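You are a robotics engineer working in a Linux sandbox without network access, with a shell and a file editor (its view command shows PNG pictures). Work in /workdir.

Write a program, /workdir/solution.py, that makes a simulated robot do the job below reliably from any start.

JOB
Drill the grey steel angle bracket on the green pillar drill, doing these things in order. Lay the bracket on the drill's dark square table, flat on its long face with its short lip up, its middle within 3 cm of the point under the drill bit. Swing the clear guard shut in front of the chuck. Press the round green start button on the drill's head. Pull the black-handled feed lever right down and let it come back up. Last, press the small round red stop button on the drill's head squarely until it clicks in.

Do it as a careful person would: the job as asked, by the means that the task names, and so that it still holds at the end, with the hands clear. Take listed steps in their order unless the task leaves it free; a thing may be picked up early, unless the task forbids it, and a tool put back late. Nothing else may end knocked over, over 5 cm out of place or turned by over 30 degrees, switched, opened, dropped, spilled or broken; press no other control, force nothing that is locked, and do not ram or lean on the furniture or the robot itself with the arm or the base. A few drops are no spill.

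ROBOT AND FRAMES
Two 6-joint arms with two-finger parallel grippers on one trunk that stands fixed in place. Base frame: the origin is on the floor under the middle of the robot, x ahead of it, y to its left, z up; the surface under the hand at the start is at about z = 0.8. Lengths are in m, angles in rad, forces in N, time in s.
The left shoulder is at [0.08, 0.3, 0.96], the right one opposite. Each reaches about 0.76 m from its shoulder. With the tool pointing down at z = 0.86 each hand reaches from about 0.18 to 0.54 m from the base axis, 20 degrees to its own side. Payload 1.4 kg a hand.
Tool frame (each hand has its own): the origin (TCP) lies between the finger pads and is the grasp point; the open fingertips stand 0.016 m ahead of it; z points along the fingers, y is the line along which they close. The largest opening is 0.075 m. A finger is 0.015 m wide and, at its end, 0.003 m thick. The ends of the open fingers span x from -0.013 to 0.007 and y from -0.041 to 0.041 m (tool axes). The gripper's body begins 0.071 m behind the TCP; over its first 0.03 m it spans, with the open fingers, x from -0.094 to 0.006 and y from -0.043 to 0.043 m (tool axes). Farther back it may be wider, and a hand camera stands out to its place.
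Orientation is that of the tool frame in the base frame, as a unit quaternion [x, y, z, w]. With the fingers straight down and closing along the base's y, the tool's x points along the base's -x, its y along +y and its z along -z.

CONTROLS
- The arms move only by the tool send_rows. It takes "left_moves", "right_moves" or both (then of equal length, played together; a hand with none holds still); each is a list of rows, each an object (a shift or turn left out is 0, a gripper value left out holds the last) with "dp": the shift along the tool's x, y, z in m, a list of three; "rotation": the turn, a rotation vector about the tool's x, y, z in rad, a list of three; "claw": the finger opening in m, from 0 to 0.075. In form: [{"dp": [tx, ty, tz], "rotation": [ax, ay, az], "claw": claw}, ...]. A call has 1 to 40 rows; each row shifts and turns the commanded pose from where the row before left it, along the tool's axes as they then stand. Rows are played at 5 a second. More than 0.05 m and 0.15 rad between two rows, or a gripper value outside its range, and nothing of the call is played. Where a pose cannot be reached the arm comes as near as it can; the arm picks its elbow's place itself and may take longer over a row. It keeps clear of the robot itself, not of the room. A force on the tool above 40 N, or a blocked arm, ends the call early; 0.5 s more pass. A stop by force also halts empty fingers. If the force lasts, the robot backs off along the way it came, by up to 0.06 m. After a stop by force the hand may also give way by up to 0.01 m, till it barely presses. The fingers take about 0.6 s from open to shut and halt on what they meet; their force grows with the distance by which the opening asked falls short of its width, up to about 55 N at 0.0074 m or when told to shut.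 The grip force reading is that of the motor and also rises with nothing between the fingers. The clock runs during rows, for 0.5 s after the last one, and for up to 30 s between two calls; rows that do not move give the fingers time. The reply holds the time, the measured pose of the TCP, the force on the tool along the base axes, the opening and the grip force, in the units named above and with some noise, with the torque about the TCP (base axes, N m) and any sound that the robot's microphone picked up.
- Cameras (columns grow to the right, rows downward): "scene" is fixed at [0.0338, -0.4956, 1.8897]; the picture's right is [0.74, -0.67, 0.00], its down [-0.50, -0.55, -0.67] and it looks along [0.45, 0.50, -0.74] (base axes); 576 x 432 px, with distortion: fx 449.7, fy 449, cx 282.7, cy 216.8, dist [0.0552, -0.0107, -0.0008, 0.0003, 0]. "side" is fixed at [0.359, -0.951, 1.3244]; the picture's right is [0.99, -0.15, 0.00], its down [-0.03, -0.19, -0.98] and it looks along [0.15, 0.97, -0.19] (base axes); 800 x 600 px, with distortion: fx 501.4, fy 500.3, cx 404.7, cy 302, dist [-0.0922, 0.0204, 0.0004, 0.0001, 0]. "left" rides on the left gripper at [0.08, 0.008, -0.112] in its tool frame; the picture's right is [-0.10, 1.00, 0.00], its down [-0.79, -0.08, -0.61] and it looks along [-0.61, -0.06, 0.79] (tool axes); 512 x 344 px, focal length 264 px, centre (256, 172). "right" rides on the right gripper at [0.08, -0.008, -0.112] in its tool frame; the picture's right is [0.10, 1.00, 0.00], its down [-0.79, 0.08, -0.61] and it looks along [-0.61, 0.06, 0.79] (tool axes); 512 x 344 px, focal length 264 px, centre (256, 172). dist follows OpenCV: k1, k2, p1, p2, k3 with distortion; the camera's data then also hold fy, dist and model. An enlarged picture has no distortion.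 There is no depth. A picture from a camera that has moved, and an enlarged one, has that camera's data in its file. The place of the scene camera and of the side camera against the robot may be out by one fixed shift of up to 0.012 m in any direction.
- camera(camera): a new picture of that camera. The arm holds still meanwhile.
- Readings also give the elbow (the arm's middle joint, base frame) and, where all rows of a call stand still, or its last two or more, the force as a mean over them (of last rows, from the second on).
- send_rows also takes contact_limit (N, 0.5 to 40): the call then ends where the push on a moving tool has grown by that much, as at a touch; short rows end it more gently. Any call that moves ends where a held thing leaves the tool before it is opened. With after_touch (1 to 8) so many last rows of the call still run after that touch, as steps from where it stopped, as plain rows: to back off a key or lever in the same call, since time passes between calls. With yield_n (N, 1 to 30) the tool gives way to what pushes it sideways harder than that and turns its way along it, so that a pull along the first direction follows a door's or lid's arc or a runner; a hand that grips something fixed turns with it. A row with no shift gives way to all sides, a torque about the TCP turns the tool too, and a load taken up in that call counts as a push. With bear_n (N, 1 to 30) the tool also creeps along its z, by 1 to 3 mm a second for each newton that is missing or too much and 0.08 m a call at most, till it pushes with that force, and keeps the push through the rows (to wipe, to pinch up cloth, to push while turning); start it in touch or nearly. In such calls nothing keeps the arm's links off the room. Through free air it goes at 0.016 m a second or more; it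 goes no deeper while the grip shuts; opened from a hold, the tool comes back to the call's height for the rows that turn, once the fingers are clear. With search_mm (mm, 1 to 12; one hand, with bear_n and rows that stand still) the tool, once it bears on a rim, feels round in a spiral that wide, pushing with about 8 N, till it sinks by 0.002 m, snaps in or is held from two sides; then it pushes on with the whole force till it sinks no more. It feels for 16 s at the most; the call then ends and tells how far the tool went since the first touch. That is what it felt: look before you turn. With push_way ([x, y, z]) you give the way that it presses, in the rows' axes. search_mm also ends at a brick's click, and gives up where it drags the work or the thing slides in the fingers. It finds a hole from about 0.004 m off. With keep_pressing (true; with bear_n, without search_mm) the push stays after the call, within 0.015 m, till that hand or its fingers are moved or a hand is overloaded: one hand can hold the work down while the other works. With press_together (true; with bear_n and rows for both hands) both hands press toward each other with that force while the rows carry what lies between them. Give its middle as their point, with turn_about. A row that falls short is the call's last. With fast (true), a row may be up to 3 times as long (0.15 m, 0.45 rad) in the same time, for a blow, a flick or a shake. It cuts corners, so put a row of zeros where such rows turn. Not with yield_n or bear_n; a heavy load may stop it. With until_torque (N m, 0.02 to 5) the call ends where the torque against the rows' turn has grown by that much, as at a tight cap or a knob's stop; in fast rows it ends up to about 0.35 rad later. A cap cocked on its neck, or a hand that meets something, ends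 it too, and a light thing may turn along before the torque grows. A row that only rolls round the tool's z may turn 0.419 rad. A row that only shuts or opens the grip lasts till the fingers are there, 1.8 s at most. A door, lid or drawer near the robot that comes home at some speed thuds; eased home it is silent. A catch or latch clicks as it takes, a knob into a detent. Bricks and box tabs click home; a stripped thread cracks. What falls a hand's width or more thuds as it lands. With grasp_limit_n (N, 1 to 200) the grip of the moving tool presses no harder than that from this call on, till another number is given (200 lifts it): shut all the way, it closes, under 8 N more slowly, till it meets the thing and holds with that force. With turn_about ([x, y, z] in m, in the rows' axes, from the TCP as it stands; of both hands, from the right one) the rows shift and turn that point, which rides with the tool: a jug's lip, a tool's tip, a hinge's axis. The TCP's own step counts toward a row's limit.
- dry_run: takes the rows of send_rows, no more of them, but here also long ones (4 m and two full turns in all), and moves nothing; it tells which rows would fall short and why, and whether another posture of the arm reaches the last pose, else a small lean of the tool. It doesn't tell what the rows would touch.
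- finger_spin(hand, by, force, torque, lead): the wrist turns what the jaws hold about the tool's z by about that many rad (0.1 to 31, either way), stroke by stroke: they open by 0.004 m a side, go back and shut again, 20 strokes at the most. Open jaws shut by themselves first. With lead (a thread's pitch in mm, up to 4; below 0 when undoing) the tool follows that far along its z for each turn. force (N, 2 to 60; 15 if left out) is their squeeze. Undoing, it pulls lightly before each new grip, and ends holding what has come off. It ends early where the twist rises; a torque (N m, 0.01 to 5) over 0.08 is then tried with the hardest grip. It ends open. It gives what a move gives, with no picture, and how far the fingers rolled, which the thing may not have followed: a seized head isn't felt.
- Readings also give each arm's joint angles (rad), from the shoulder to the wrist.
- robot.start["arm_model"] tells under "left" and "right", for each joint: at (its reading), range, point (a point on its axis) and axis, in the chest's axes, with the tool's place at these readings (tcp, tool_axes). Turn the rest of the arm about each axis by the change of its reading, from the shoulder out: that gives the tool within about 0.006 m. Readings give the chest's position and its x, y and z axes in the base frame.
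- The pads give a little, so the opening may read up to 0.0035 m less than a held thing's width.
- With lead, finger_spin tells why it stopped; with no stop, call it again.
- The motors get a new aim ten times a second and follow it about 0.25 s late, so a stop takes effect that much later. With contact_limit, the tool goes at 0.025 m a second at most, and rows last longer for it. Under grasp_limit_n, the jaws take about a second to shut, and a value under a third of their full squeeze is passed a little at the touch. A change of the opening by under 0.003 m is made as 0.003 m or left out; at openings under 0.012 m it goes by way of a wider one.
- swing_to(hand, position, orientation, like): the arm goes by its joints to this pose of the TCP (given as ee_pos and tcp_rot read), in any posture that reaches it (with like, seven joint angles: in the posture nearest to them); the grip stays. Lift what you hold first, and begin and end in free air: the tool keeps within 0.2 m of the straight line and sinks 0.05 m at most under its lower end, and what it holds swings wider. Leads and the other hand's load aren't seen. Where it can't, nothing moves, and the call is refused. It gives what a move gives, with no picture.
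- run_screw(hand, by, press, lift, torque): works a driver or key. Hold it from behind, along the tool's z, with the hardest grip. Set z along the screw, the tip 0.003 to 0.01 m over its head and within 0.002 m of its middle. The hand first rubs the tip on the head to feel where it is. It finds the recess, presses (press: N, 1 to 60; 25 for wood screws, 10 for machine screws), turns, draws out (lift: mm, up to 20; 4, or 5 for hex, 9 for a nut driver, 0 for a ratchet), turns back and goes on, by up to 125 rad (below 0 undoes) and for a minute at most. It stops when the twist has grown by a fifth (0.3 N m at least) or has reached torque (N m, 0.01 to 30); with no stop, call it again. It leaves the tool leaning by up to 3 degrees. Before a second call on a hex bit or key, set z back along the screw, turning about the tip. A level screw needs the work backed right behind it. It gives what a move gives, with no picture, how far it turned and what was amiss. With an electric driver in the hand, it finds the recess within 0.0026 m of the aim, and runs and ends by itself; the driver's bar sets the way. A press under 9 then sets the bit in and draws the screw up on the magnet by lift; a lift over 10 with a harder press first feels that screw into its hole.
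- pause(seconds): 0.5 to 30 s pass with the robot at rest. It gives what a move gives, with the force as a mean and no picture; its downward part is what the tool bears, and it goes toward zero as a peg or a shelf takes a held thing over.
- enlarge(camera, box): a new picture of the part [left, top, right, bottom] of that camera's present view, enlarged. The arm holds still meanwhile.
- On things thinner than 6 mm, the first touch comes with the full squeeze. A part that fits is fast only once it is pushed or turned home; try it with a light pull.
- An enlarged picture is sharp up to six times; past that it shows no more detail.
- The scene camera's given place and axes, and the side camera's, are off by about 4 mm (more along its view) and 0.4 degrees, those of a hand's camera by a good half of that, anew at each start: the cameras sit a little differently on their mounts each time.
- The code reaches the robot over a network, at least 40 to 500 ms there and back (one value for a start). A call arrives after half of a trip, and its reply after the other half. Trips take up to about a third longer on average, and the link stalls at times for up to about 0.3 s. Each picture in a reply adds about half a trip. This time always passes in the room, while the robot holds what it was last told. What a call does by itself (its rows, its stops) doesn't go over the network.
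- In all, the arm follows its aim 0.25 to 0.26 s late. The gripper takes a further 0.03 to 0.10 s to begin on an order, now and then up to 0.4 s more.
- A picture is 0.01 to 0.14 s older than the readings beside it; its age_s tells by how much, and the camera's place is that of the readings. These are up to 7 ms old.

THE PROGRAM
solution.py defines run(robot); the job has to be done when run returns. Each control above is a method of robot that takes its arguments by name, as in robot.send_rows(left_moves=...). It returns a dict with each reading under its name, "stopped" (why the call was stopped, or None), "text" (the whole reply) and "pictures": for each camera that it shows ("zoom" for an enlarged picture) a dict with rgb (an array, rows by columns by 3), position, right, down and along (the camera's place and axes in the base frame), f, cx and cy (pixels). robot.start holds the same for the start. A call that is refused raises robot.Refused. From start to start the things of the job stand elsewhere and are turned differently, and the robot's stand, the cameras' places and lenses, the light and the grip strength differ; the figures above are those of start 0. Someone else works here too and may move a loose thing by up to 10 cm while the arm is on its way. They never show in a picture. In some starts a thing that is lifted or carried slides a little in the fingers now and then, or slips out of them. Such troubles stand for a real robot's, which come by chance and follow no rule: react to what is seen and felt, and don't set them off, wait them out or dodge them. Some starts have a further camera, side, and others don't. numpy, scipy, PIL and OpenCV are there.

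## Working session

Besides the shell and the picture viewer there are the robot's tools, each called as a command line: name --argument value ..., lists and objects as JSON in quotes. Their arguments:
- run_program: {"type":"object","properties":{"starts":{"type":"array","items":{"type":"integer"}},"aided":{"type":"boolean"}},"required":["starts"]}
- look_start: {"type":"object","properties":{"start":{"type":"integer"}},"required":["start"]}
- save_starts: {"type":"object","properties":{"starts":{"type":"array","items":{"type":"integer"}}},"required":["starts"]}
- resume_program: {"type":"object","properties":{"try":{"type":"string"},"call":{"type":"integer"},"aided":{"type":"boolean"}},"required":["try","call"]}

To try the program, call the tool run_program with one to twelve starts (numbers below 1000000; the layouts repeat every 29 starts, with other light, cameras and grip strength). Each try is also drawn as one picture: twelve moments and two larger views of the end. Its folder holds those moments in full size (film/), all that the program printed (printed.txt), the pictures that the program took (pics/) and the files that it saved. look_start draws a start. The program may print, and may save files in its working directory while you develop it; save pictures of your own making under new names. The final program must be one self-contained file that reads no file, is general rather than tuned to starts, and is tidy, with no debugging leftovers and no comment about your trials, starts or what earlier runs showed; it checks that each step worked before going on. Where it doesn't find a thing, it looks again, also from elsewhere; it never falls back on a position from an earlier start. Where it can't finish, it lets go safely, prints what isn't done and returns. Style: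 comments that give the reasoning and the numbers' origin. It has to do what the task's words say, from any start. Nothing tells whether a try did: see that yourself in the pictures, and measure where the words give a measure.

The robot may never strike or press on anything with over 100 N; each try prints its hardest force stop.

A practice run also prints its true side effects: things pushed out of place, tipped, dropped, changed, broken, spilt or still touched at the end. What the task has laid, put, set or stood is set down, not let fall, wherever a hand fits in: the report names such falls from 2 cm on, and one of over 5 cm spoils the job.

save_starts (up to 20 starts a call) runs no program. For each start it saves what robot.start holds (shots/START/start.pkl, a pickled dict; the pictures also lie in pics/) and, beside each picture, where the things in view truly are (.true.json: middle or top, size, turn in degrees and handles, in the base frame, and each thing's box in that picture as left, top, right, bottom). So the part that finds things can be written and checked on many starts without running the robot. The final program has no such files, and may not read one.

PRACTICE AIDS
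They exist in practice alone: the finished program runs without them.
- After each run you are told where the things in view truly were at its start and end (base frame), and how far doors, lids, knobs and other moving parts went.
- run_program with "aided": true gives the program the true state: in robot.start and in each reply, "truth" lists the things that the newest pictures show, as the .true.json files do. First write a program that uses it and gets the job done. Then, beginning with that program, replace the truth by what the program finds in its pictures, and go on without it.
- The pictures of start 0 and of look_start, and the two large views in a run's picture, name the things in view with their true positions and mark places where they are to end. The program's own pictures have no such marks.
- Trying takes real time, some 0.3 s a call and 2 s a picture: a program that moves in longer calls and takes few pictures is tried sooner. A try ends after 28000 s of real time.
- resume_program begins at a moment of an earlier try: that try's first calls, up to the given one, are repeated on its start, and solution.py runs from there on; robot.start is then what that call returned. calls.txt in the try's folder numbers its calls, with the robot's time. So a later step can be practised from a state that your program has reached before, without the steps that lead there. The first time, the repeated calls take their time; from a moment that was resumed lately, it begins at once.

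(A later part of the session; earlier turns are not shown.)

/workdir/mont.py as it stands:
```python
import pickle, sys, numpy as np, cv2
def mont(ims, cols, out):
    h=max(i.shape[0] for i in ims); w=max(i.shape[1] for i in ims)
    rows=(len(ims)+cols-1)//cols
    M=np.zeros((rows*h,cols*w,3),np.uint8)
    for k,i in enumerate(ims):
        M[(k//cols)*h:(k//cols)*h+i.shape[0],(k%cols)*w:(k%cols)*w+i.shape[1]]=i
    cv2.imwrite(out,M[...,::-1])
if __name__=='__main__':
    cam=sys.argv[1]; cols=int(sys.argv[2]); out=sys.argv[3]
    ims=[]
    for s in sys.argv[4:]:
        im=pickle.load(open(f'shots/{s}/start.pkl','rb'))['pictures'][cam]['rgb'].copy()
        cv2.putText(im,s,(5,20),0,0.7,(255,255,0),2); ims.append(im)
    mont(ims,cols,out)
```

```bash
cd /workdir && ls && wc -l parts/*.py && cat t2.py && cat lib.py && cat harness.py
```

```text
__pycache__
bv.pkl
dev.py
fing.py
fit0.py
harness.py
herr.py
hv.pkl
kin.py
lg.sh
lib.py
meas.py
mont.py
par.pkl
parts
pics
pm.py
rp.py
rs.py
runs
shots
show.py
solution.py
start0
stiff.py
summ.py
t.py
t1.py
t2.py
t3.py
t4.py
t5.py
t6.py
t7.py
v
vs.py
   78 parts/a_geom.py
  146 parts/b_shapes.py
  104 parts/c_view.py
   57 parts/d_kin.py
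  173 parts/e_belief.py
  218 parts/f_arm.py
  726 parts/g_job.py
 1502 total
from lib import *
import lib
class R: pass
def job(s):
    r=R(); r.start=start(s); j=Job(r); T=truth(s); D=np.array(T['drill table']['top']); j.belief.put_drill(frame(D-j.belief.state[:3])); j.known_holds={}
    B=T.get('engine bracket') or truth(s+29)['engine bracket']; return j,flat(*(np.array(B['centre'])-D-[0,0,.015]).round(4),B['yaw']-90)
def P(T): return ('(%.3f %.3f %d)'%(*T[:2,3],round(yaw_of(T)))).replace('0.','.')
def sim(a):
    s,d=a; j,B=job(s); B=shifted(B,(d[0],d[1],0))@flat(0,0,0,d[2]); t0=time.time(); o=P(B); n=0
    for k in range(9):
        e,w,t=j.plan_carry(B)
        if w and (e>.5 or B[2,3]>BENCH_Z+.001):
            o+=' %s%d/%d %.1f'%(w[0][0],w[1],w[2],e)+'BTG'[int(t[2,3]==0)+any(t is g for g in GOALS)]; B=t
            if any(t is g for g in GOALS): break
        else:
            try: h,sl,ps=j.plan_push(B)
            except Trouble: o+=' FAIL'; break
            n+=1; B=sl[-1]; o+=' PUSH%s %d,%d %dcm p%d r%d %s'%(h[0],*(apply(inverse(sl[0])@ps[0],TIP)[:2]*1000),len(sl)-1,np.degrees(np.arccos(-ps[0][2,2])).round(),np.degrees(np.arctan2(ps[0][2,1],-ps[0][2,0])).round(),P(B))
    else: o+=' STUCK'
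    return s,n,o,time.time()-t0
if __name__=='__main__':
    import multiprocessing as mp
    for s,n,o,t in mp.Pool().map(sim,[(s,(0,0,0)) for s in range(29)]):
        if n: print(s,o,'%.0fs'%t)
import pickle,sys,glob,json,time
for f in sorted(glob.glob('/workdir/parts/[a-y]_*.py')): exec(compile(open(f).read(),f,'exec'))
from mont import mont
np.set_printoptions(precision=4,suppress=True,linewidth=170)
def truth(s):
    T={}
    for f in glob.glob(f'/workdir/shots/{s}/pics/*.true.json'):
        for t in json.load(open(f))['things']: T[t['name']]=t
    return T
def start(s): return pickle.load(open(f'/workdir/shots/{s}/start.pkl','rb'))
def draw(b,view,things,z=1,gamma=.7):
    im=cv2.resize((255*(view.rgb/255.)**gamma*(.75+.25*view.free[...,None])).astype(np.uint8),None,fx=z,fy=z,interpolation=cv2.INTER_CUBIC)
    for sh,pose in things:
        P=inverse(b.eye(view))@pose; pts=apply(P,sh.edges(inverse(P)[:3,3],5/view.focal)[0])
        for u in view.pixels(pts[view.shows(pts)]): cv2.circle(im,tuple(np.round((u+.5)*z-.5).astype(int)),1,(255,0,255) if sh is DRILL else (255,255,0),-1 )
    return im
"development only: logs every call, and every fit against the truth"
import sys; sys.path.insert(0,'/workdir')
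import lib, pickle, numpy as np, time, traceback
from lib import *
class Proxy:
    def __init__(s,robot,replay=None):
        s.r=robot; s.start=replay[0][2] if replay else robot.start; s.Refused=getattr(robot,'Refused',KeyError); s.log=[('start',{},s.start)]; s.T={}; s.take(s.start); s.replay=replay; s.t=0; s.cmd={h:read_pose(s.start,h) for h in HANDS}
    def take(s,o):
        for t in o.get('truth',[]) or []: s.T[t['name']]=t
        s.t=o.get('time',getattr(s,'t',0))
    def __getattr__(s,n):
        def f(**k):
            if s.replay and len(s.log)<len(s.replay):
                assert s.replay[len(s.log)][0]==n,(len(s.log),n); o=s.replay[len(s.log)][2]
            else: o=getattr(s.r,n)(**k)
            rep=s.replay and len(s.log)<len(s.replay)
            if rep: k=s.replay[len(s.log)][1]
            for h in HANDS:
                for r in k.get(h+'_moves',[]): s.cmd[h]=s.cmd[h]@frame(r.get('dp',(0,0,0)),turn(r.get('rotation',(0,0,0))))
                if o.get('stopped') and (h+'_moves' in k): s.cmd[h]=read_pose(o,h)
                if rep and h+'_moves' in k: S['job'].arms[h].command=s.cmd[h]
            s.log.append((n,k,o)); s.take(o)
            ex=[l for l in o['text'].split('\n') if l.startswith(('heard','stopped')) or 'out of reach' in l or 'itself' in l]
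            if ex: out('   !',len(s.log)-1,[e[:110] for e in ex])
            return o
        return f
LOG=[]; DATA=[]
def out(*a): LOG.append(' '.join(str(x) for x in a))
def P(T): return '(%.3f %.3f %.3f y%.0f)'%(*T[:3,3],yaw_of(T))
S={}
def instrument(px,pics):
    def wrap(cls,name,after=None,before=None):
        f=getattr(cls,name)
        def g(self,*a,**k):
            if cls is Job: S['job']=self
            if before: before(self,*a,**k)
            r=f(self,*a,**k)
            if after: after(self,r,*a,**k)
            return r
        setattr(cls,name,g)
    def tb():
        B=px.T.get('engine bracket'); D=px.T.get('drill table')
        return '' if not B or not D else 'true (%.3f %.3f %.3f y%.0f t%s)'%(*(np.array(B['centre'])-D['top']-[0,0,.015]),B['yaw']-90,B['tilt'])
    def now(n): return px.T.get(n,{}).get('now')
    def head(n,fmt=lambda *a,**k:''): return lambda s,*a,**k: out('#%d t%.0f %s'%(len(px.log)-1,px.t,n),fmt(*a,**k))
    ft=Belief.fit
    def fit(b,view,shape,where):
        T0=b.tool(view.camera) if view.camera in HANDS else None
        q=ft(b,view,shape,where); S['q']=q; S['d']=twist_of(inverse(T0)@b.tool(view.camera)) if T0 is not None else np.zeros(6)
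        if shape is BRACKET: S.setdefault('bq',[]).append(round(float(q),2))
        return q
    Belief.fit=fit
    def shot(j,v,tag):
        if v is None: return
        im=draw(j.belief,v,[(DRILL,np.eye(4))]+([(BRACKET,j.belief.bracket())] if j.bracket_known else [])); im=cv2.resize(im,(512,344))
        if v.camera in HANDS: im=np.ascontiguousarray(im[::-1,::-1])
        cv2.putText(im,'%d %s %s'%(len(px.log)-1,v.camera,tag),(5,18),0,.6,(255,255,0),2); pics[len(px.log)-1]=im
    def ag(j,r,v): out('   gauge #%d'%(len(px.log)-1),v.camera,'q%.2f'%S['q'],np.degrees(S['d'][:3]).round(1),(S['d'][3:]*1000).round()); shot(j,v,'q%.2f'%S['q'])
    wrap(Job,'gauge',ag)
    def asb(j,r,v): out('   spot',r,sorted(S.pop('bq',[]))[::-1][:3],P(j.belief.bracket()),tb()); shot(j,v,str(r))
    def dump(j,v):
        if v is not None:
            B=px.T.get('engine bracket'); D=px.T.get('drill table')
            DATA.append(dict(call=len(px.log)-1,belief=copy.deepcopy(j.belief).__dict__,known=j.bracket_known,camera=v.camera,picture=list(px.log[-1][2]['pictures'].values())[0],free=v.free.copy(),
                true=B and D and (np.array(B['centre'])-D['top']-[0,0,.015],B['yaw']-90,B['tilt'])))
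    wrap(Job,'spot_bracket',asb,before=dump)
    wrap(Job,'check_grip',lambda j,r,a: out('   grip',S.pop('bq',''),P(j.belief.bracket()),np.degrees(twist_of(j.belief.bracket())[:3]).round(1),'moved',np.degrees(j.belief.state[4:7]).round(1),(j.belief.state[7:10]*1000).round(),tb()))
    wrap(Job,'carry',before=head('carry',lambda w,t:'%s %s'%(w,P(t))))
    wrap(Job,'push',before=head('push',lambda h,sl,ps:'%s at %s %dcm to %s p%.0f r%.0f'%(h,apply(inverse(sl[0])@ps[0],TIP)[:2].round(3),len(sl)-1,P(sl[-1]),np.degrees(np.arccos(-ps[0][2,2])),np.degrees(np.arctan2(ps[0][2,1],-ps[0][2,0])))))
    wrap(Job,'see_guard',lambda j,r,h: out('   guard',r,j.guard,'true',now('chuck guard')))
    wrap(Job,'see_lever',lambda j,r,h: out('   lever up',r,now('drill feed lever')))
    wrap(Job,'see_panel',lambda j,r,h: out('   panel',h,r[2]))
    wrap(Job,'find_drill')
    for n in ('find_bracket','set_down','shut_guard','switch','pull_lever','recover','finish'): wrap(Job,n,before=head(n))
    def ac(a,r,goal,**k): a.miss(goal)>.003 and out('   creep',a.hand[0],'#%d'%(len(px.log)-1),((a.pose-goal)[:3,3]*1000).round(1),np.degrees(twist_of(inverse(goal)@a.pose)[:3]).round(1),'trim',np.degrees(a.trim).round(1))
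    wrap(Arm,'creep',ac)
    def am(a,r,pose,step=0,**k):
        if 'grasp_limit_n' in k: LOG[-1]+=('' if LOG[-1].startswith('    lev') else '') ; (LOG[-1].startswith('    lev') or out('    lev')); LOG[-1]+=' %.0f/%.0f:%.0f'%(LEVER_REST-np.degrees(np.arctan2(backed(a.pose,.006)[2,3]-.3,.02-backed(a.pose,.006)[0,3])),now('drill feed lever') or 0,length(k['force']))
        elif 'force' in k and k['force'][2]<0: (LOG[-1].startswith('    lag') or out('    lag')); LOG[-1]+=' %d,%d,%d'%tuple(((a.pose-pose)[:3,3]*1000).round())
        elif 'force' in k: out('      push',a.hand[0],np.round(k['force'],1),((a.pose-pose)[:3,3]*1000).round(1),np.degrees(twist_of(inverse(pose)@a.pose)[:3]).round(1),'F',px.log[-1][2][a.hand+'_force'])
    wrap(Arm,'move',am)
def run(robot,replay=None):
    px=Proxy(robot,replay); pics={}; instrument(px,pics); t0=time.process_time()
    lib.print=lambda *a: (out('PRINT',*a),print(*a))
    try: lib.run(px)
    except Exception: tb=[l for l in traceback.format_exc().split('\n') if l.startswith('  File') and 'harness' not in l]; tb=[l.split('/')[-1] for l in tb]+[traceback.format_exc().split('\n')[-2][:200]]; out(*tb); print(tb[-3:])
    out('calls',len(px.log),'t',px.t,'cpu %.0f'%(time.process_time()-t0)); print(LOG[-1])
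    if robot is None: return pics
    pickle.dump(DATA,open('spots.pkl','wb'))
    open('dev.txt','w').write('\n'.join(LOG)+'\n'); pickle.dump(px.log,open('calls.pkl','wb')); pickle.dump({k:cv2.imencode('.jpg',v)[1] for k,v in pics.items()},open('shots.pkl','wb'))

def resume(runname,n):
    return lambda robot: run(robot,pickle.load(open(f'/workdir/runs/{runname}/calls.pkl','rb'))[:n+1])
```

```bash
cd /workdir && cat parts/g_job.py
```

```text
# ---------------------------------------------------------------- the job

JAWS = .036             # opening round the 8 mm lip: 14 mm of play a side
TIP = np.array([.004, 0, .016])     # the foremost spot of the shut fingers, in the tool's frame

# The fence stands 30 mm behind the bit and the bracket is 25 mm from middle to side,
# so aiming 8 mm short of the bit leaves 13 mm to the fence and 22 mm to the task's limit.
GOALS = [flat(-.008, 0, 0, yaw) for yaw in (0, 180)]
# The hand's camera forbids fingers flatter than 50 degrees on the bench, and the drill's head
# forbids steeper ones under the bit. So the bracket is mostly set down at the table's front
# and taken anew, and where no arm reaches both it and the table, on the bench before that.
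TABLE_STOPS = [flat(x, y, 0, yaw + half) for half in (0, 180) for yaw in (0, 20, -20, 40)
               for y in (0, -.035) for x in (-.058, -.068)]
BENCH_STOPS = [flat(x, y, BENCH_Z, yaw) for x, y in ((-.10, -.27), (-.17, -.23), (-.19, -.14), (-.19, 0))
               for yaw in (0, 30, -30, 180)]


def surface_at(x, y):
    """The levels at which a bracket could lie with its middle there."""
    levels = [high[2] for low, high, _ in (TABLE, FOOT) if low[0] < x < high[0] and low[1] < y < high[1]]
    return levels or [BENCH_Z]


def could_lie(pose):
    """On the drill itself the bracket is not sought behind the fence, among the column's grey parts."""
    return pose[2, 3] < BENCH_Z + .02 or pose[0, 3] < .03


def grasp(bracket, end, pitch):
    """The tool's pose on the lip, from one end or the other, with its tips 2 mm above the flange."""
    axes = aim(end, pitch)
    return bracket @ frame((0, LIP_Y, .010 - (axes @ (.007, 0, .017))[2]), axes)


def hover(pose):
    """Where the hand stands before and after it works at a pose: off the lip's end and a bit higher."""
    return shifted(backed(pose, .055), .015 * Z)


def touching(point, axes):
    return frame(point - axes @ TIP, axes)


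def pushed(start, spot, way):
    """The bracket's poses, 1 cm of the fingertip's way apart, as it is pushed at a spot (in its own axes)."""
    blocks = np.array([FOOT[:2], *CLAMPS])[:, :, :2]
    rim = [(x, y, 0) for x in (-.025, -.012, 0, .012, .025) for y in np.linspace(-.045, .045, 7)]

    def gap(pose):
        return box_distances(apply(pose, rim)[:, :2], blocks).min()

    lever = (spot - BRACKET_BALANCE) * (1, 1, 0)
    spin = np.cross(lever, way) / FRICTION_RADIUS ** 2
    twist = np.r_[spin, way] * .0025 / length(way + np.cross(spin, lever))
    step = frame(BRACKET_BALANCE) @ nudge(twist) @ frame(-BRACKET_BALANCE)
    poses, least = [start], min(gap(start), 0) - 1e-4
    while len(poses) <= 24:
        pose = poses[-1] @ step
        if gap(pose) < least:
            # Against the drill's foot it is shoved aside, unless it runs into it head on.
            out = max((X, -X, Y, -Y), key=lambda out: gap(shifted(pose, .003 * out)))
            pose = shifted(pose, (least - gap(pose)) * out)
            if out @ pose[:3, :3] @ way < -.5:
                break
        if pose[0, 3] < min(BENCH_FRONT + .05, start[0, 3]):
            break
        poses.append(pose)
    return poses[::4]


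def astray(pose):
    """How far a bracket on the bench is from the good places, counting a wrong turn as up to 5 cm."""
    return min(length((pose - stop)[:2, 3]) for stop in BENCH_STOPS) + .05 * abs(np.sin(np.radians(yaw_of(pose) - 15)))


def looks_like_steel(view, pose, share=.8):
    """Whether a bracket's flange at this pose in the camera's axes is grey, and brighter than the ground round it.

    In log red the steel stands out from the bench by 0.9 and from the drill's table by 0.5.
    """
    flange, ground = (view.colours(spots[view.shows(spots)]) for spots in (apply(pose, FLANGE_SPOTS), apply(pose, GROUND_SPOTS)))
    return (len(flange) > 6 and len(ground) > 1 and is_grey(flange).mean() > share
            and np.median(flange[:, 0]) - np.median(ground[:, 0]) > .25)


class Job:
    def __init__(self, robot):
        self.robot = robot
        self.belief = Belief(robot.start)
        self.arms = {hand: Arm(self, hand) for hand in HANDS}
        self.fixed_cameras = [camera for camera in ("scene", "side") if camera in robot.start["pictures"]]
        self.guard = 90             # degrees open, until it has been seen
        self.bracket_known = False
        self.gauged = set()         # hands whose camera has seen the drill
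        self.known_holds = {}
        self.pressed = False        # whether the button pressed last was the green one
        self.started = False        # whether the green one was pressed at all

    def obstacles(self, but=None):
        """Boxes round everything near the drill but the thing that is to be touched."""
        things = {"guard": guard_boxes(self.guard), "lever": LEVER_BOXES, "buttons": BUTTON_BOXES}
        if self.bracket_known and not self.belief.holder:
            things["bracket"] = [box_round(apply(self.belief.bracket(), BRACKET_CORNERS), 0)]
        return np.array(FIXTURES + [box for name in things if name != but for box in things[name]])

    def use(self, hand):
        for other in HANDS:
            if other != hand:
                self.arms[other].rest()
        return self.arms[hand]

    # -- looking

    def attempt(self, view, shape, where, least, prepare=None):
        """Fit a shape on a copy of the belief; give the share of edges found and the copy, if that is enough."""
        trial = copy.deepcopy(self.belief)
        if prepare:
            prepare(trial)
        share = trial.fit(view, shape, where)
        return (share, trial) if share >= least else (0, None)

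    def adopt(self, *attempts):
        share, trial = max(attempts, key=lambda item: item[0], default=(0, None))
        self.belief = trial or self.belief
        return trial is not None

    def hand_view(self, hand):
        view = View(hand, self.robot.camera(camera=hand)["pictures"][hand])
        self.belief.note(hand, view.pose @ inverse(self.belief.mounts[hand]))
        for body in gripper_bodies(self.arms[hand].width):
            view.block(apply(inverse(self.belief.eye(view)) @ self.belief.tool(hand), body))
        return view

    def fixed_view(self, camera, point, radius):
        """An enlarged picture round a point, or None where the camera doesn't cover it."""
        whole = View(camera, self.robot.start["pictures"][camera])
        point = apply(inverse(self.belief.eye(whole)), point)
        half = radius * whole.focal / point[2] * np.array([4 / 3, 1])
        size = np.array(whole.free.shape[::-1])
        if not whole.shows(point) or (2 * half >= size).any():
            return None
        corner = np.clip(whole.pixels(point) - half, 0, size - 2 * half)
        box = np.r_[corner, corner + 2 * half].astype(int).tolist()
        return View(camera, self.robot.enlarge(camera=camera, box=box)["pictures"]["zoom"])

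    def gauge(self, view):
        """Correct the camera's pose by the drill. Chance finds a third of its edges, a true fit over half."""
        return self.adopt(self.attempt(view, DRILL, lambda belief: np.eye(4), .5))

    def viewpoint(self, arm, point, distances, pitches, wanted=.03):
        """The first of the easiest poses from which a point shows just ahead of the fingertips, and its ease."""
        balls, boxes = gripper_balls(arm.width), self.obstacles()
        best = 0, None
        for distance, pitch, swing in itertools.product(distances, pitches, (.5, 0, 1)):
            axes = aim(swing * arm.heading(point), pitch)
            # The fingers leave free what lies within 30 degrees of the tool's axis, seen from the camera.
            eye = point - distance * axes @ about(Y, -20) @ Z
            pose = frame(eye - axes @ self.belief.mounts[arm.hand][:3, 3], axes)
            if not DRILL.hides(point[None], eye)[0]:
                best = max(best, (arm.ease([pose], balls, boxes, wanted), pose), key=lambda item: item[0])
            if best[0] == 1:
                break
        return best

    def look(self, hand, point, distances, pitches, wanted=.03):
        """Bring a hand's camera to bear on a point. Give the picture, or None where the arm can't."""
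        ease, pose = self.viewpoint(self.arms[hand], np.array(point), distances, pitches, wanted)
        if pose is None:
            return None
        self.use(hand).travel(pose)
        view = self.hand_view(hand)
        if self.gauge(view):
            self.gauged.add(hand)
        return view

    def calibrate(self, hand):
        """Before an arm first works near anything, it looks at the drill's table from a safe way off."""
        for point in ((-.08, 0, .002), (-.10, .06, .002), (-.10, -.06, .002)):
            if hand not in self.gauged:
                self.look(hand, point, (.36, .42, .31), (35, 45, 25, 55), wanted=.07)
        if hand not in self.gauged:
            raise Trouble("the %s hand's camera does not make out the drill" % hand)

    def find_drill(self):
        start = self.robot.start
        for hand, arm in self.arms.items():
            view = View(hand, start["pictures"][hand])
            self.adopt(self.attempt(view, fingers(arm.width), lambda belief: belief.tool(hand), .7))
        places = [flat(x, y, 0, yaw) for x in np.arange(-.2, .21, .1) for y in np.arange(-.4, .41, .1)
                  for yaw in range(-30, 31, 6)]

        def search(view):
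            return self.adopt(*(self.attempt(view, DRILL, lambda belief: np.eye(4), .62, lambda b: b.put_drill(pose))
                                for pose in self.belief.scan(view, DRILL, places, .048, .008)[:5]))

        found = any(search(View(camera, start["pictures"][camera])) for camera in self.fixed_cameras)
        for arm in self.arms.values():
            # Straight up first: what stands on the bench round the hands is not known.
            arm.move(shifted(arm.pose, .12 * Z), step=.028)
            arm.rest()
        if not found and not any(search(View(camera, self.robot.camera(camera=camera)["pictures"][camera]))
                                 for camera in self.fixed_cameras):
            raise Trouble("the drill is not to be seen")

    def bracket_attempt(self, view, pose):
        def prepare(belief):
            belief.put_bracket(pose, .008)
            if view.camera in HANDS:
                # The bracket tells better than the drill's edges how far the hand is from it.
                belief.loosen(Belief.SHIFT[view.camera], [.002] * 3)

        share, trial = self.attempt(view, BRACKET, Belief.bracket, .72, prepare)
        if trial and could_lie(trial.bracket()) and looks_like_steel(view, inverse(trial.eye(view)) @ trial.bracket()):
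            return share, trial
        return 0, None

    def spot_bracket(self, view):
        """Find the bracket in a picture: where it is thought to be, else wherever something grey shows."""
        def both_ways(pose):
            # Turned end for end it still fits up to 0.9 of its outline, so the two have to compete.
            return [self.bracket_attempt(view, pose @ flat(0, 0, 0, yaw)) for yaw in (0, 180)]

        if view is None:
            return False
        attempts = both_ways(self.lying()) if self.bracket_known else []
        best = max((share for share, _ in attempts), default=0)
        if best < .88:
            eye = self.belief.eye(view)
            spots = np.array([(x, y, z + .008) for x in np.arange(BENCH_FRONT, .25, .03)
                              for y in np.arange(-.47, .3, .03) for z in surface_at(x, y)])
            seen = apply(inverse(eye), spots)
            spots = spots[view.shows(seen) & is_grey(view.colours(seen)) & ~DRILL.hides(spots, eye[:3, 3])]
            if best:
                # A middling fit may be that of a bracket a little way off.
                spots = spots[length(spots - self.lying()[:3, 3]) < .07]
            places = [flat(x, y, z - .008, yaw) for x, y, z in spots for yaw in range(0, 360, 12)]
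            poses = self.belief.scan(view, BRACKET, list(filter(could_lie, places)), .016, .004)
            for pose in [pose for pose in poses[:200] if looks_like_steel(view, inverse(eye) @ pose, .6)][:5]:
                attempts += both_ways(pose)
        found = self.adopt(*attempts)
        self.bracket_known |= found
        return found

    def lying(self):
        """The bracket's pose, taken as flat on the nearest level."""
        pose = self.belief.bracket()
        level = min((BENCH_Z, FOOT[1][2], 0), key=lambda z: abs(z - pose[2, 3]))
        return flat(*pose[:2, 3], level, yaw_of(pose))

    def find_bracket(self):
        """Look where the bracket was last, then with the fixed cameras, then from over each part of the bench."""
        def by_hand(spot):
            point = np.add(spot, .01 * Z)
            for hand in sorted(HANDS, key=lambda hand: (hand not in self.gauged, abs(self.arms[hand].heading(point)) > 50)):
                self.calibrate(hand)
                view = self.look(hand, point, (.36, .3, .44), (30, 20, 42, 52), wanted=.05)
                if view:
                    return self.spot_bracket(view)
            return False

        def by_fixed(camera):
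            self.finish()
            view = self.fixed_view(camera, (0, -.15, -.06), .33)
            return view and self.gauge(view) and self.spot_bracket(view)

        spots = [(-.06, -.25, BENCH_Z), (-.19, -.25, BENCH_Z), (-.18, -.05, BENCH_Z), (-.05, 0, 0),
                 (.08, -.3, BENCH_Z), (-.15, -.38, BENCH_Z), (-.15, .2, BENCH_Z)]
        if not (self.bracket_known and by_hand(self.lying()[:3, 3])
                or any(by_fixed(camera) for camera in self.fixed_cameras) or any(by_hand(spot) for spot in spots)):
            self.bracket_known = False
            raise Trouble("the bracket is not to be seen lying flat")

    def look_closely(self, hand):
        """A last look from just over the bracket. False if it is not where the plan has it."""
        before = self.lying()
        self.calibrate(hand)
        view = self.look(hand, before[:3, 3] + .02 * Z, (.21, .25, .3), (45, 35, 52, 25, 60), wanted=.025)
        if not self.spot_bracket(view):
            raise Trouble("the bracket is gone")
        return self.moved(before) < .02

    def moved(self, before):
        return length(apply(before, BRACKET_CORNERS) - apply(self.lying(), BRACKET_CORNERS)).max()

    def check_place(self, hand):
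        """With the fingers just off the bracket, make sure that no one has moved it meanwhile."""
        before, view = self.lying(), self.hand_view(hand)
        if self.spot_bracket(view):
            there = self.moved(before) < .012
        else:
            # The fingers may hide too much of its outline; then its colour has to do.
            there = looks_like_steel(view, inverse(self.belief.eye(view)) @ before)
        if not there:
            raise Trouble("the bracket has been moved")

    # -- the bracket

    def holds(self, bracket):
        """The ease of each way (hand, end, pitch) in which the lip of a bracket lying there can be held."""
< truncated lines 301-430 >
...p")
        # The closing fingers centre the lip.
        self.belief.put_bracket(shifted(start, start[:3, 1] * ((arm.pose - taking)[:3, 3] @ start[:3, 1])), .003)
        self.belief.take_bracket(arm.hand)
        arm.creep(shifted(taking, .012 * Z), within=.005)
        if start[2, 3] < -.01:
            arm.move(hover(taking), step=.015)
            arm.travel(shifted(hover(planned), .01 * Z))
            self.check_grip(arm)
        setting = self.setting_pose(arm, target, planned)
        arm.creep(shifted(setting, .012 * Z), within=.003)
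        if not self.holding(arm):
            raise Trouble("the bracket slipped out")
        self.set_down(arm, setting)

    def set_down(self, arm, pose):
        """Lower the bracket and let the surface take its weight before the fingers open."""
        arm.creep(shifted(pose, .001 * Z), within=.003)
        arm.move(shifted(pose, -.003 * Z), share=.3)
        arm.trim *= .5
        arm.move(pose, share=0)
        arm.grip(JAWS)
        self.belief.put_bracket(self.lying(), .005)
        arm.move(hover(arm.pose), step=.012)

    def recover(self):
        """After a mishap: lay down what is still held, open the fingers and draw the hands up."""
        for arm in self.arms.values():
            if arm.loaded and self.holding(arm):
                self.lay_aside(arm)
            elif not arm.resting:
                if arm.loaded:
                    x, y, z = self.belief.bracket()[:3, 3]
                    level = max([level for level in surface_at(x, y) if level < z + .01], default=BENCH_Z)
                    self.belief.put_bracket(flat(x, y, level, yaw_of(self.belief.bracket())), .01)
                arm.grip(np.clip(arm.width + .01, JAWS, .075))
                arm.trim = np.zeros(6)
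                arm.move(hover(arm.pose), step=.012)
            arm.confirm_command()

    def lay_aside(self, arm):
        """Set a held bracket down on the surface under it, or else on a free stretch of bench."""
        now = self.belief.bracket()
        x, y, z = now[:3, 3]
        below = [flat(x, y, level, yaw_of(now)) for level in surface_at(x, y) if -.01 < z - level < .07]
        target = (below or BENCH_STOPS)[0]
        pose = self.setting_pose(arm, target, shifted(arm.pose, (target - now)[:3, 3]))
        if not below:
            arm.travel(hover(pose))
        self.set_down(arm, pose)

    def lay_bracket(self):
        fresh = False
        for _ in range(12):
            try:
                if not fresh:
                    self.find_bracket()
                self.known_holds = {}
                start = self.lying()
                # Seen to 3 mm or so, a bracket within 2 cm is safely within the task's 3 cm.
                if start[2, 3] == 0 and length(start[:2, 3]) < .02:
                    if not fresh:
                        return
                    fresh = False
                    continue
                fresh = True
                ease, way, target = self.plan_carry(start)
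                if way and (ease > .5 or start[2, 3] > BENCH_Z):
                    if self.look_closely(way[0]):
                        self.carry(way, target)
                else:
                    hand, slide, poses = self.plan_push(start)
                    if self.look_closely(hand):
                        self.push(hand, slide, poses)
                        fresh = False
            except Trouble as trouble:
                print("Trying again:", trouble)
                fresh = False
                self.recover()
        raise Trouble("the bracket could not be brought under the bit")

    # -- guard, buttons, lever

    def easiest(self, choices, poses_for, opening, but):
        """Of choices (hand, manner), the first that is easy, or else the easiest, for all the poses of a step."""
        balls, boxes = gripper_balls(opening), self.obstacles(but)
        ease, hand, manner = max(((min(self.arms[hand].ease(poses_for(manner), balls, boxes), .6), hand, manner)
                                  for hand, manner in choices), key=lambda item: item[0])
        if ease <= 0:
            raise Trouble("no hand reaches the " + but)
        return hand, manner

    def see_guard(self, hand):
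        """Measure the guard's angle by the yellow strip along its clear pane."""
        self.arms[hand].grip(.075)
        view = self.look(hand, (-.05, .05, .17), (.3, .35, .26), (70, 60, 80), wanted=.04)
        if view is None:
            raise Trouble("the guard cannot be looked at")
        to_camera = inverse(self.belief.eye(view))

        def yellow(opened, z):
            points = apply(to_camera, [on_guard(.07, along, z, opened) for along in np.linspace(.004, .102, 20)])
            return view.colours(points) @ (.5, .5, -1) * view.shows(points)

        # Yellow signs hang behind the drill, so only what is yellower than above and below it counts.
        angles = np.arange(0, 101, 2)
        scores = [np.clip(yellow(a, .21) - np.maximum(yellow(a, .198), yellow(a, .222)), 0, .6).mean() for a in angles]
        if max(scores) > .15:
            self.guard = angles[np.argmax(scores)]
        return max(scores) > .15

    def shut_guard(self):
        def pushing(manner, opened, off=0):
            # Low on the pane, under its knob and 2 cm from its free edge. The hand turns with the pane:
            # fingers that pointed at the hinge would wedge it.
            swing, pitch = manner
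            return touching(on_guard(.073 + off, .085, .122, opened), aim(-25 - swing * max(opened, 0) / 90, pitch))

        choices = [(hand, (swing, pitch)) for hand in HANDS[::-1] for swing in (35, 25) for pitch in (80, 86, 76)]
        hand, manner = self.easiest(choices, lambda m: [pushing(m, a) for a in (90, 45, 0, -6)], 0, "guard")
        self.calibrate(hand)
        arm = self.use(hand)
        self.see_guard(hand)
        arm.grip(0)
        arm.travel(pushing(manner, self.guard, .04))
        arm.creep(pushing(manner, self.guard, .01), within=.004)
        arm.heard = ""
        # The catch clicks as it takes; past the shut angle each step adds some 5 N.
        for opened in [*np.arange(self.guard, 12, -13), 8, 4, 1, -2, -5, -8]:
            if "click" in arm.heard:
                break
            arm.move(pushing(manner, opened), step=.012)
            if arm.miss(pushing(manner, opened)) > .025:
                raise Trouble("the guard does not give way")
        self.guard = 0
        arm.move(backed(pushing(manner, 0, .03), .02))
        seen = self.see_guard(hand)
        if (self.guard > 10 and seen) or ("click" not in arm.heard and (self.guard > 2 or not seen)):
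            raise Trouble("the guard has not latched")

    def patch(self, view, point):
        spots = apply(inverse(self.belief.eye(view)), point + [(0, y, z) for y in (-.003, 0, .003) for z in (-.003, 0, .003)])
        return np.median(view.colours(spots), axis=0) if view.shows(spots).mean() > .6 else None

    def see_panel(self, hand):
        """Look at the head. Give the green button's place, the red one's, and whether the lamp is lit."""
        self.calibrate(hand)
        self.arms[hand].grip(.075)
        for aside in (0, -.03, .03):
            view = self.look(hand, (-.079, aside, .31), (.24, .28, .32), (85, 75, 92), wanted=.04)
            colours = [self.patch(view, point) for point in (*BUTTONS, LAMP, LAMP + (.007, .022, 0))] if view else [None]
            if all(colour is not None for colour in colours):
                greener = (colours[0] - colours[1]) @ (-1, 1, 0)
                if abs(greener) > .5:
                    return (*BUTTONS[::1 if greener > 0 else -1], (colours[2] - colours[3]).mean() > .5)
        raise Trouble("the drill's buttons are not to be made out")

    def switch(self, on):
        """Press the green or the red button, with shut fingers along its axis, unless the lamp shows it done."""
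        def poses_for(axes):
            return [touching(button + depth * X, axes) for button in BUTTONS for depth in (-.04, .004)]

        choices = [(hand, aim(yaw, pitch, roll)) for yaw, pitch in ((0, 89), (5, 87), (-5, 87), (10, 85), (-10, 85))
                   for roll in (0, 90, -90) for hand in HANDS]
        hand, axes = self.easiest(choices, poses_for, 0, "buttons")
        green, red, lit = self.see_panel(hand)
        if lit == on and self.pressed == on:
            return
        arm, face = self.use(hand), touching(green if on else red, axes)
        arm.grip(0)
        arm.travel(shifted(face, -.035 * X))
        self.gauge(self.hand_view(hand))
        arm.creep(shifted(face, -.006 * X), within=.0012)
        arm.heard = ""
        self.pressed, self.started = on, self.started or on
        # The button goes in by 4 mm. Aiming at a force rather than deeper keeps the tip from skidding.
        for force in (2, 5, 9, 14):
            arm.move(shifted(face, .004 * X), step=.004, force=force * X)
            if "click" in arm.heard:
                break
        arm.move(shifted(face, -.002 * X))
        arm.move(shifted(face, -.04 * X), step=.015)
        if self.see_panel(hand)[2] != on:
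            raise Trouble("the lamp shows that the drill has not " + ("started" if on else "stopped"))

    def see_lever(self, hand):
        """Look at the lever. Give whether its black handle shows at rest, darker than what is beside it."""
        view = self.look(hand, on_lever(.12) + .02 * Y, (.32, .28, .36, .24), (90, 100, 80, 110), wanted=.04)
        if view is None:
            return False
        handle = np.array([on_lever(radius) for radius in np.linspace(.115, .18, 9)])
        on, beside = (apply(inverse(self.belief.eye(view)), handle - aside * Y) for aside in (0, .028))
        darker = (view.colours(beside) - view.colours(on)).mean(1)[view.shows(on) & view.shows(beside)]
        return len(darker) > 1 and np.median(darker) > .4

    def pull_lever(self):
        def holding(pitches, pulled):
            # At a yaw of 10 degrees the pads lie flat on the outward leaning handle all the way.
            # The wrist goes along with the lever's turn as far as it can; for the rest the handle turns in the pads.
            # The handle sits 6 mm deep, where the fingers are broader.
            return backed(frame(on_lever(.175, pulled), aim(10, np.interp(pulled, (0, LEVER_ON_WORK), pitches))), -.006)

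        def lead(pulled, force):
            """Aim at an angle with a pull along the arc. Give the angle reached, or None if the handle got away."""
            way = on_lever(1, pulled + 1) - on_lever(1, pulled)
            try:
                # The pads hold 0.75 of the squeeze, and more squeeze than is needed keeps the handle from turning.
                arm.move(holding(pitches, pulled), .03, force=force * way / length(way), settle=False,
                         grasp_limit_n=max(14, 2.6 * force))
            except Trouble as trouble:
                # A soft arm that sticks under this pull counts as blocked; it can go on from where it is.
                if "blocked" not in str(trouble):
                    return None
            x, _, z = backed(arm.pose, .006)[:3, 3] - LEVER_HUB
            return LEVER_REST - np.degrees(np.arctan2(z, -x)) if in_hand() else None

        def in_hand():
            return .024 < arm.width < .038      # the handle reads about 30 mm

        choices = [(hand, (top, bottom)) for hand in HANDS for bottom in (112, 104) for top in (92, 100, 108, 116)]
        hand, pitches = self.easiest(choices, lambda p: [holding(p, a) for a in range(0, 91, 30)], .04, "lever")
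        self.calibrate(hand)
        arm = self.use(hand)
        arm.grip(.075)
        self.see_lever(hand)
        arm.travel(backed(holding(pitches, 0), .075))
        self.gauge(self.hand_view(hand))
        arm.grip(.055)
        arm.creep(holding(pitches, 0))
        arm.grip(0, limit=14)
        arm.trim = np.zeros(6)
        # Each step aims 5 degrees ahead, and what it falls short adds to the pull. The lever is right down
        # when it gives no more under a growing pull, near the angle at which the bit meets the flange.
        pulled, force, stalled = 0, 2, 0
        while stalled < 3 and in_hand() and force < 18 and pulled < LEVER_STOP:
            reached = lead(pulled + 5, force)
            if reached is None:
                break
            force += .35 * (pulled + 5 - reached)
            stalled = stalled + 1 if reached > LEVER_ON_WORK - 3 and reached - pulled < 2.5 else 0
            pulled = reached
        # Let the spring lift the lever, with the hand going along so that it doesn't fly up.
        # By as much as the handle has crept in the pads, it is at rest sooner.
        for back in np.linspace(pulled, 2 + max(pulled - LEVER_ON_WORK, 0), 11)[1:]:
            if in_hand():
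                lead(back, 1 + back / 40)
        arm.grip(.075)
        arm.move(backed(arm.pose, .08), step=.015)
        arm.confirm_command()
        if not stalled and pulled < LEVER_STOP:
            raise Trouble("the lever did not come right down")
        if not self.see_lever(hand):
            raise Trouble("the lever is not seen to be up again")

    def repeat(self, step):
        for left in (2, 1, 0):
            try:
                return step()
            except Trouble as trouble:
                if not left:
                    raise
                print("Trying again:", trouble)
                self.recover()

    def finish(self):
        for arm in self.arms.values():
            arm.rest()

    def leave_safe(self):
        """When the job can't be finished: let go, stop the drill if it was started, and draw back."""
        steps = [("let go", self.recover)]
        steps += [("stop the drill", lambda: self.repeat(lambda: self.switch(False)))] if self.started else []
        for name, step in steps + [("take the hands away", self.finish)]:
            try:
                step()
            except (Trouble, self.robot.Refused) as trouble:
                print("Could not %s: %s" % (name, trouble))


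def run(robot):
    job = Job(robot)
    steps = [("find the drill", job.find_drill),
             ("lay the bracket under the bit", job.lay_bracket),
             ("shut the guard", lambda: job.repeat(job.shut_guard)),
             ("start the drill", lambda: job.repeat(lambda: job.switch(True))),
             ("pull the feed lever", lambda: job.repeat(job.pull_lever)),
             ("stop the drill", lambda: job.repeat(lambda: job.switch(False))),
             ("take the hands away", lambda: job.repeat(job.finish))]
    for done, (_, step) in enumerate(steps):
        try:
            step()
        except (Trouble, robot.Refused) as trouble:
            print("Giving up:", trouble)
            print("Not done:", "; ".join(name for name, _ in steps[done:]))
            job.leave_safe()
            return
    print("The bracket is drilled and the drill is stopped.")
```

```bash
cd /workdir && sed -n 296,435p parts/g_job.py
```

```text
    # -- the bracket

    def holds(self, bracket):
        """The ease of each way (hand, end, pitch) in which the lip of a bracket lying there can be held."""
        key = bracket.round(4).tobytes()
        if key not in self.known_holds:
            balls, boxes = gripper_balls(JAWS), self.obstacles(but="bracket")
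            ways = self.known_holds[key] = {}
            for way in itertools.product(HANDS, (0, 180), (46, 50, 38, 25, 10, 58, 66, 74, 82)):
                pose = grasp(bracket, *way[1:])
                ease = self.arms[way[0]].ease([pose, hover(pose), shifted(pose, .012 * Z)], balls, boxes)
                if ease > .25:
                    ways[way] = ease
        return self.known_holds[key]

    def best_carry(self, start, stops, legs):
        """The easiest (ease, way, target) that begins a passage to a goal by way of stops, in that many legs."""
        best = 0, None, None
        here = self.holds(start)
        for target in stops[legs - 1] if here else ():
            there = self.holds(target)
            ease, way = max(((min(here[way], there[way]), way) for way in here if way in there),
                            key=lambda item: item[0], default=(0, None))
            if ease > best[0] and legs > 1:
                ease = min(ease, max(self.best_carry(target, stops, fewer)[0] for fewer in range(1, legs)))
            if ease > best[0]:
                best = ease, way, target
            if best[0] == 1:
                break
        return best

    def plan_carry(self, start):
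        """The next carry toward the goal. Each further leg has to be paid for with more ease."""
        stops = [GOALS, TABLE_STOPS, BENCH_STOPS]
        best = 0, None, None
        for legs in (1, 2) if start[2, 3] > -.01 else (1, 2, 3):
            ease, way, target = self.best_carry(start, stops, legs)
            if ease > best[0]:
                best = ease, way, target
            if best[0] > .5:
                break
        return best

    def push_poses(self, spot, normal, slide):
        """A hand and its poses that push the bracket through the poses of a slide; None if there are none.

        Pressing on top and dragging would only skid, so the tip goes down beside a face. Behind a
        far face, the slanting finger bears on its upper edge, which holds as well.
        """
        balls, boxes = gripper_balls(0), self.obstacles(but="bracket")
        path = [apply(slide[0], spot - .01 * normal)] + [apply(pose, spot - .004 * normal) for pose in slide[1:]]
        lip = np.array([BRACKET.boxes[1][:2]])
        for (hand, arm), pitch, roll in itertools.product(self.arms.items(), (44, 36, 50, 56, 62), (0, 45, 90, -45, -90)):
            poses = [touching(point + .002 * Z, aim(arm.heading(path[0]), pitch, roll)) for point in path]
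            if arm.ease([poses[0], poses[-1], shifted(poses[0], .025 * Z)], balls, boxes, wanted=.004) > .15:
                off_lip = box_distances(apply(inverse(slide[0]) @ poses[0], balls[:, :3]), lip) - balls[:, 3]
                if spot[1] > LIP_Y or off_lip.min() > .003:
                    return hand, poses
        return None

    def plan_push(self, start):
        """A push after which the bracket is easy to pick up, or else the one that brings it nearest to that."""
        pushes = []
        for (spot, normal), slant in itertools.product(PUSH_SPOTS, (0, 14, -14)):
            slide = pushed(start, spot, about(Z, slant) @ normal)
            pushes += [(spot, normal, slide[:count]) for count in range(3, len(slide) + 1)]
        pushes.sort(key=lambda push: astray(push[2][-1]))
        # A push falls short by a centimetre at times, so the bracket has to be easy to take there too.
        finishing = (push for push in pushes if all(self.plan_carry(pose)[0] > .5 for pose in push[2][-2:]))
        for spot, normal, slide in itertools.chain(finishing, pushes):
            plan = self.push_poses(spot, normal, slide)
            if plan:
                return plan[0], slide, plan[1]
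        raise Trouble("the bracket lies where no hand can take or push it")

    def push(self, hand, slide, poses):
        arm = self.use(hand)
        arm.travel(hover(shifted(poses[0], .02 * Z)))
        self.check_place(hand)
        poses = [shifted(pose, (self.lying() - slide[0])[:3, 3]) for pose in poses]
        arm.grip(0)
        arm.creep(shifted(poses[0], .035 * Z), within=.004)
        arm.creep(shifted(poses[0], .014 * Z), within=.003)
        arm.trim = np.zeros(6)
        # 3.5 N keeps the tip down at the 8 mm face. The arm gives about 1 mm to 0.12 N,
        # so what it falls short is made up by force; the bracket slides at 2 or 3 N.
        force = -3.5 * Z
        for pose in poses + poses[-1:]:
            arm.move(pose, step=.012, force=force)
            force = np.clip(force + 120 * (pose - arm.pose)[:3, 3] * (1, 1, 0), -5, 5)
        self.belief.put_bracket(slide[-1], .008)
        # First a little way back, so as not to lift the bracket's edge.
        clear = shifted(frame(arm.pose[:3, 3], poses[-1][:3, :3]), .3 * (poses[-2] - poses[-1])[:3, 3])
        arm.move(clear, step=.015)
        arm.move(shifted(clear, .04 * Z), step=.015)
        arm.grip(.075)

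    def check_grip(self, arm):
        """See how the bracket sits in the fingers now, and where the hand is under its weight."""
        view = self.hand_view(arm.hand)
        self.belief.loosen(Belief.BRACKET, [.06, .02, .06, .003, .001, .003])
        self.adopt(self.attempt(view, BRACKET, Belief.bracket, .65))
        view.block(apply(inverse(self.belief.eye(view)) @ self.belief.bracket(), BRACKET_CORNERS[BRACKET_CORNERS[:, 2] < .01]))
        view.maps.clear()
        self.gauge(view)

    def setting_pose(self, arm, target, planned):
        """The tool's pose that lays the bracket on a target, levelled as far as the arm can."""
        held = inverse(arm.pose) @ self.belief.bracket()
        balls, boxes = gripper_balls(JAWS), self.obstacles(but="bracket")
        for share in (1, .5, 0):
            axes = blend(planned, target @ inverse(held), share)[:3, :3]
            bracket = frame(axes=axes) @ held
            lowest = apply(bracket, BRACKET_CORNERS)[:, 2].min()
            pose = frame(target[:3, 3] - (*bracket[:2, 3], lowest), axes)
            if arm.ease([pose], balls, boxes) > 0:
                break
        return pose

    def holding(self, arm):
        """The 8 mm lip reads 4.5 to 8 mm, as the pads give."""
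        return .004 < arm.width < .012

    def carry(self, way, target):
        arm = self.use(way[0])
        arm.travel(hover(grasp(self.lying(), *way[1:])))
        self.check_place(arm.hand)
        start = self.lying()
        taking, planned = grasp(start, *way[1:]), grasp(target, *way[1:])
        arm.grip(JAWS)
        arm.creep(taking)
        arm.grip(0)
        if not self.holding(arm):
            raise Trouble("the fingers missed the lip")
        # The closing fingers centre the lip.
        self.belief.put_bracket(shifted(start, start[:3, 1] * ((arm.pose - taking)[:3, 3] @ start[:3, 1])), .003)
        self.belief.take_bracket(arm.hand)
        arm.creep(shifted(taking, .012 * Z), within=.005)
        if start[2, 3] < -.01:
```

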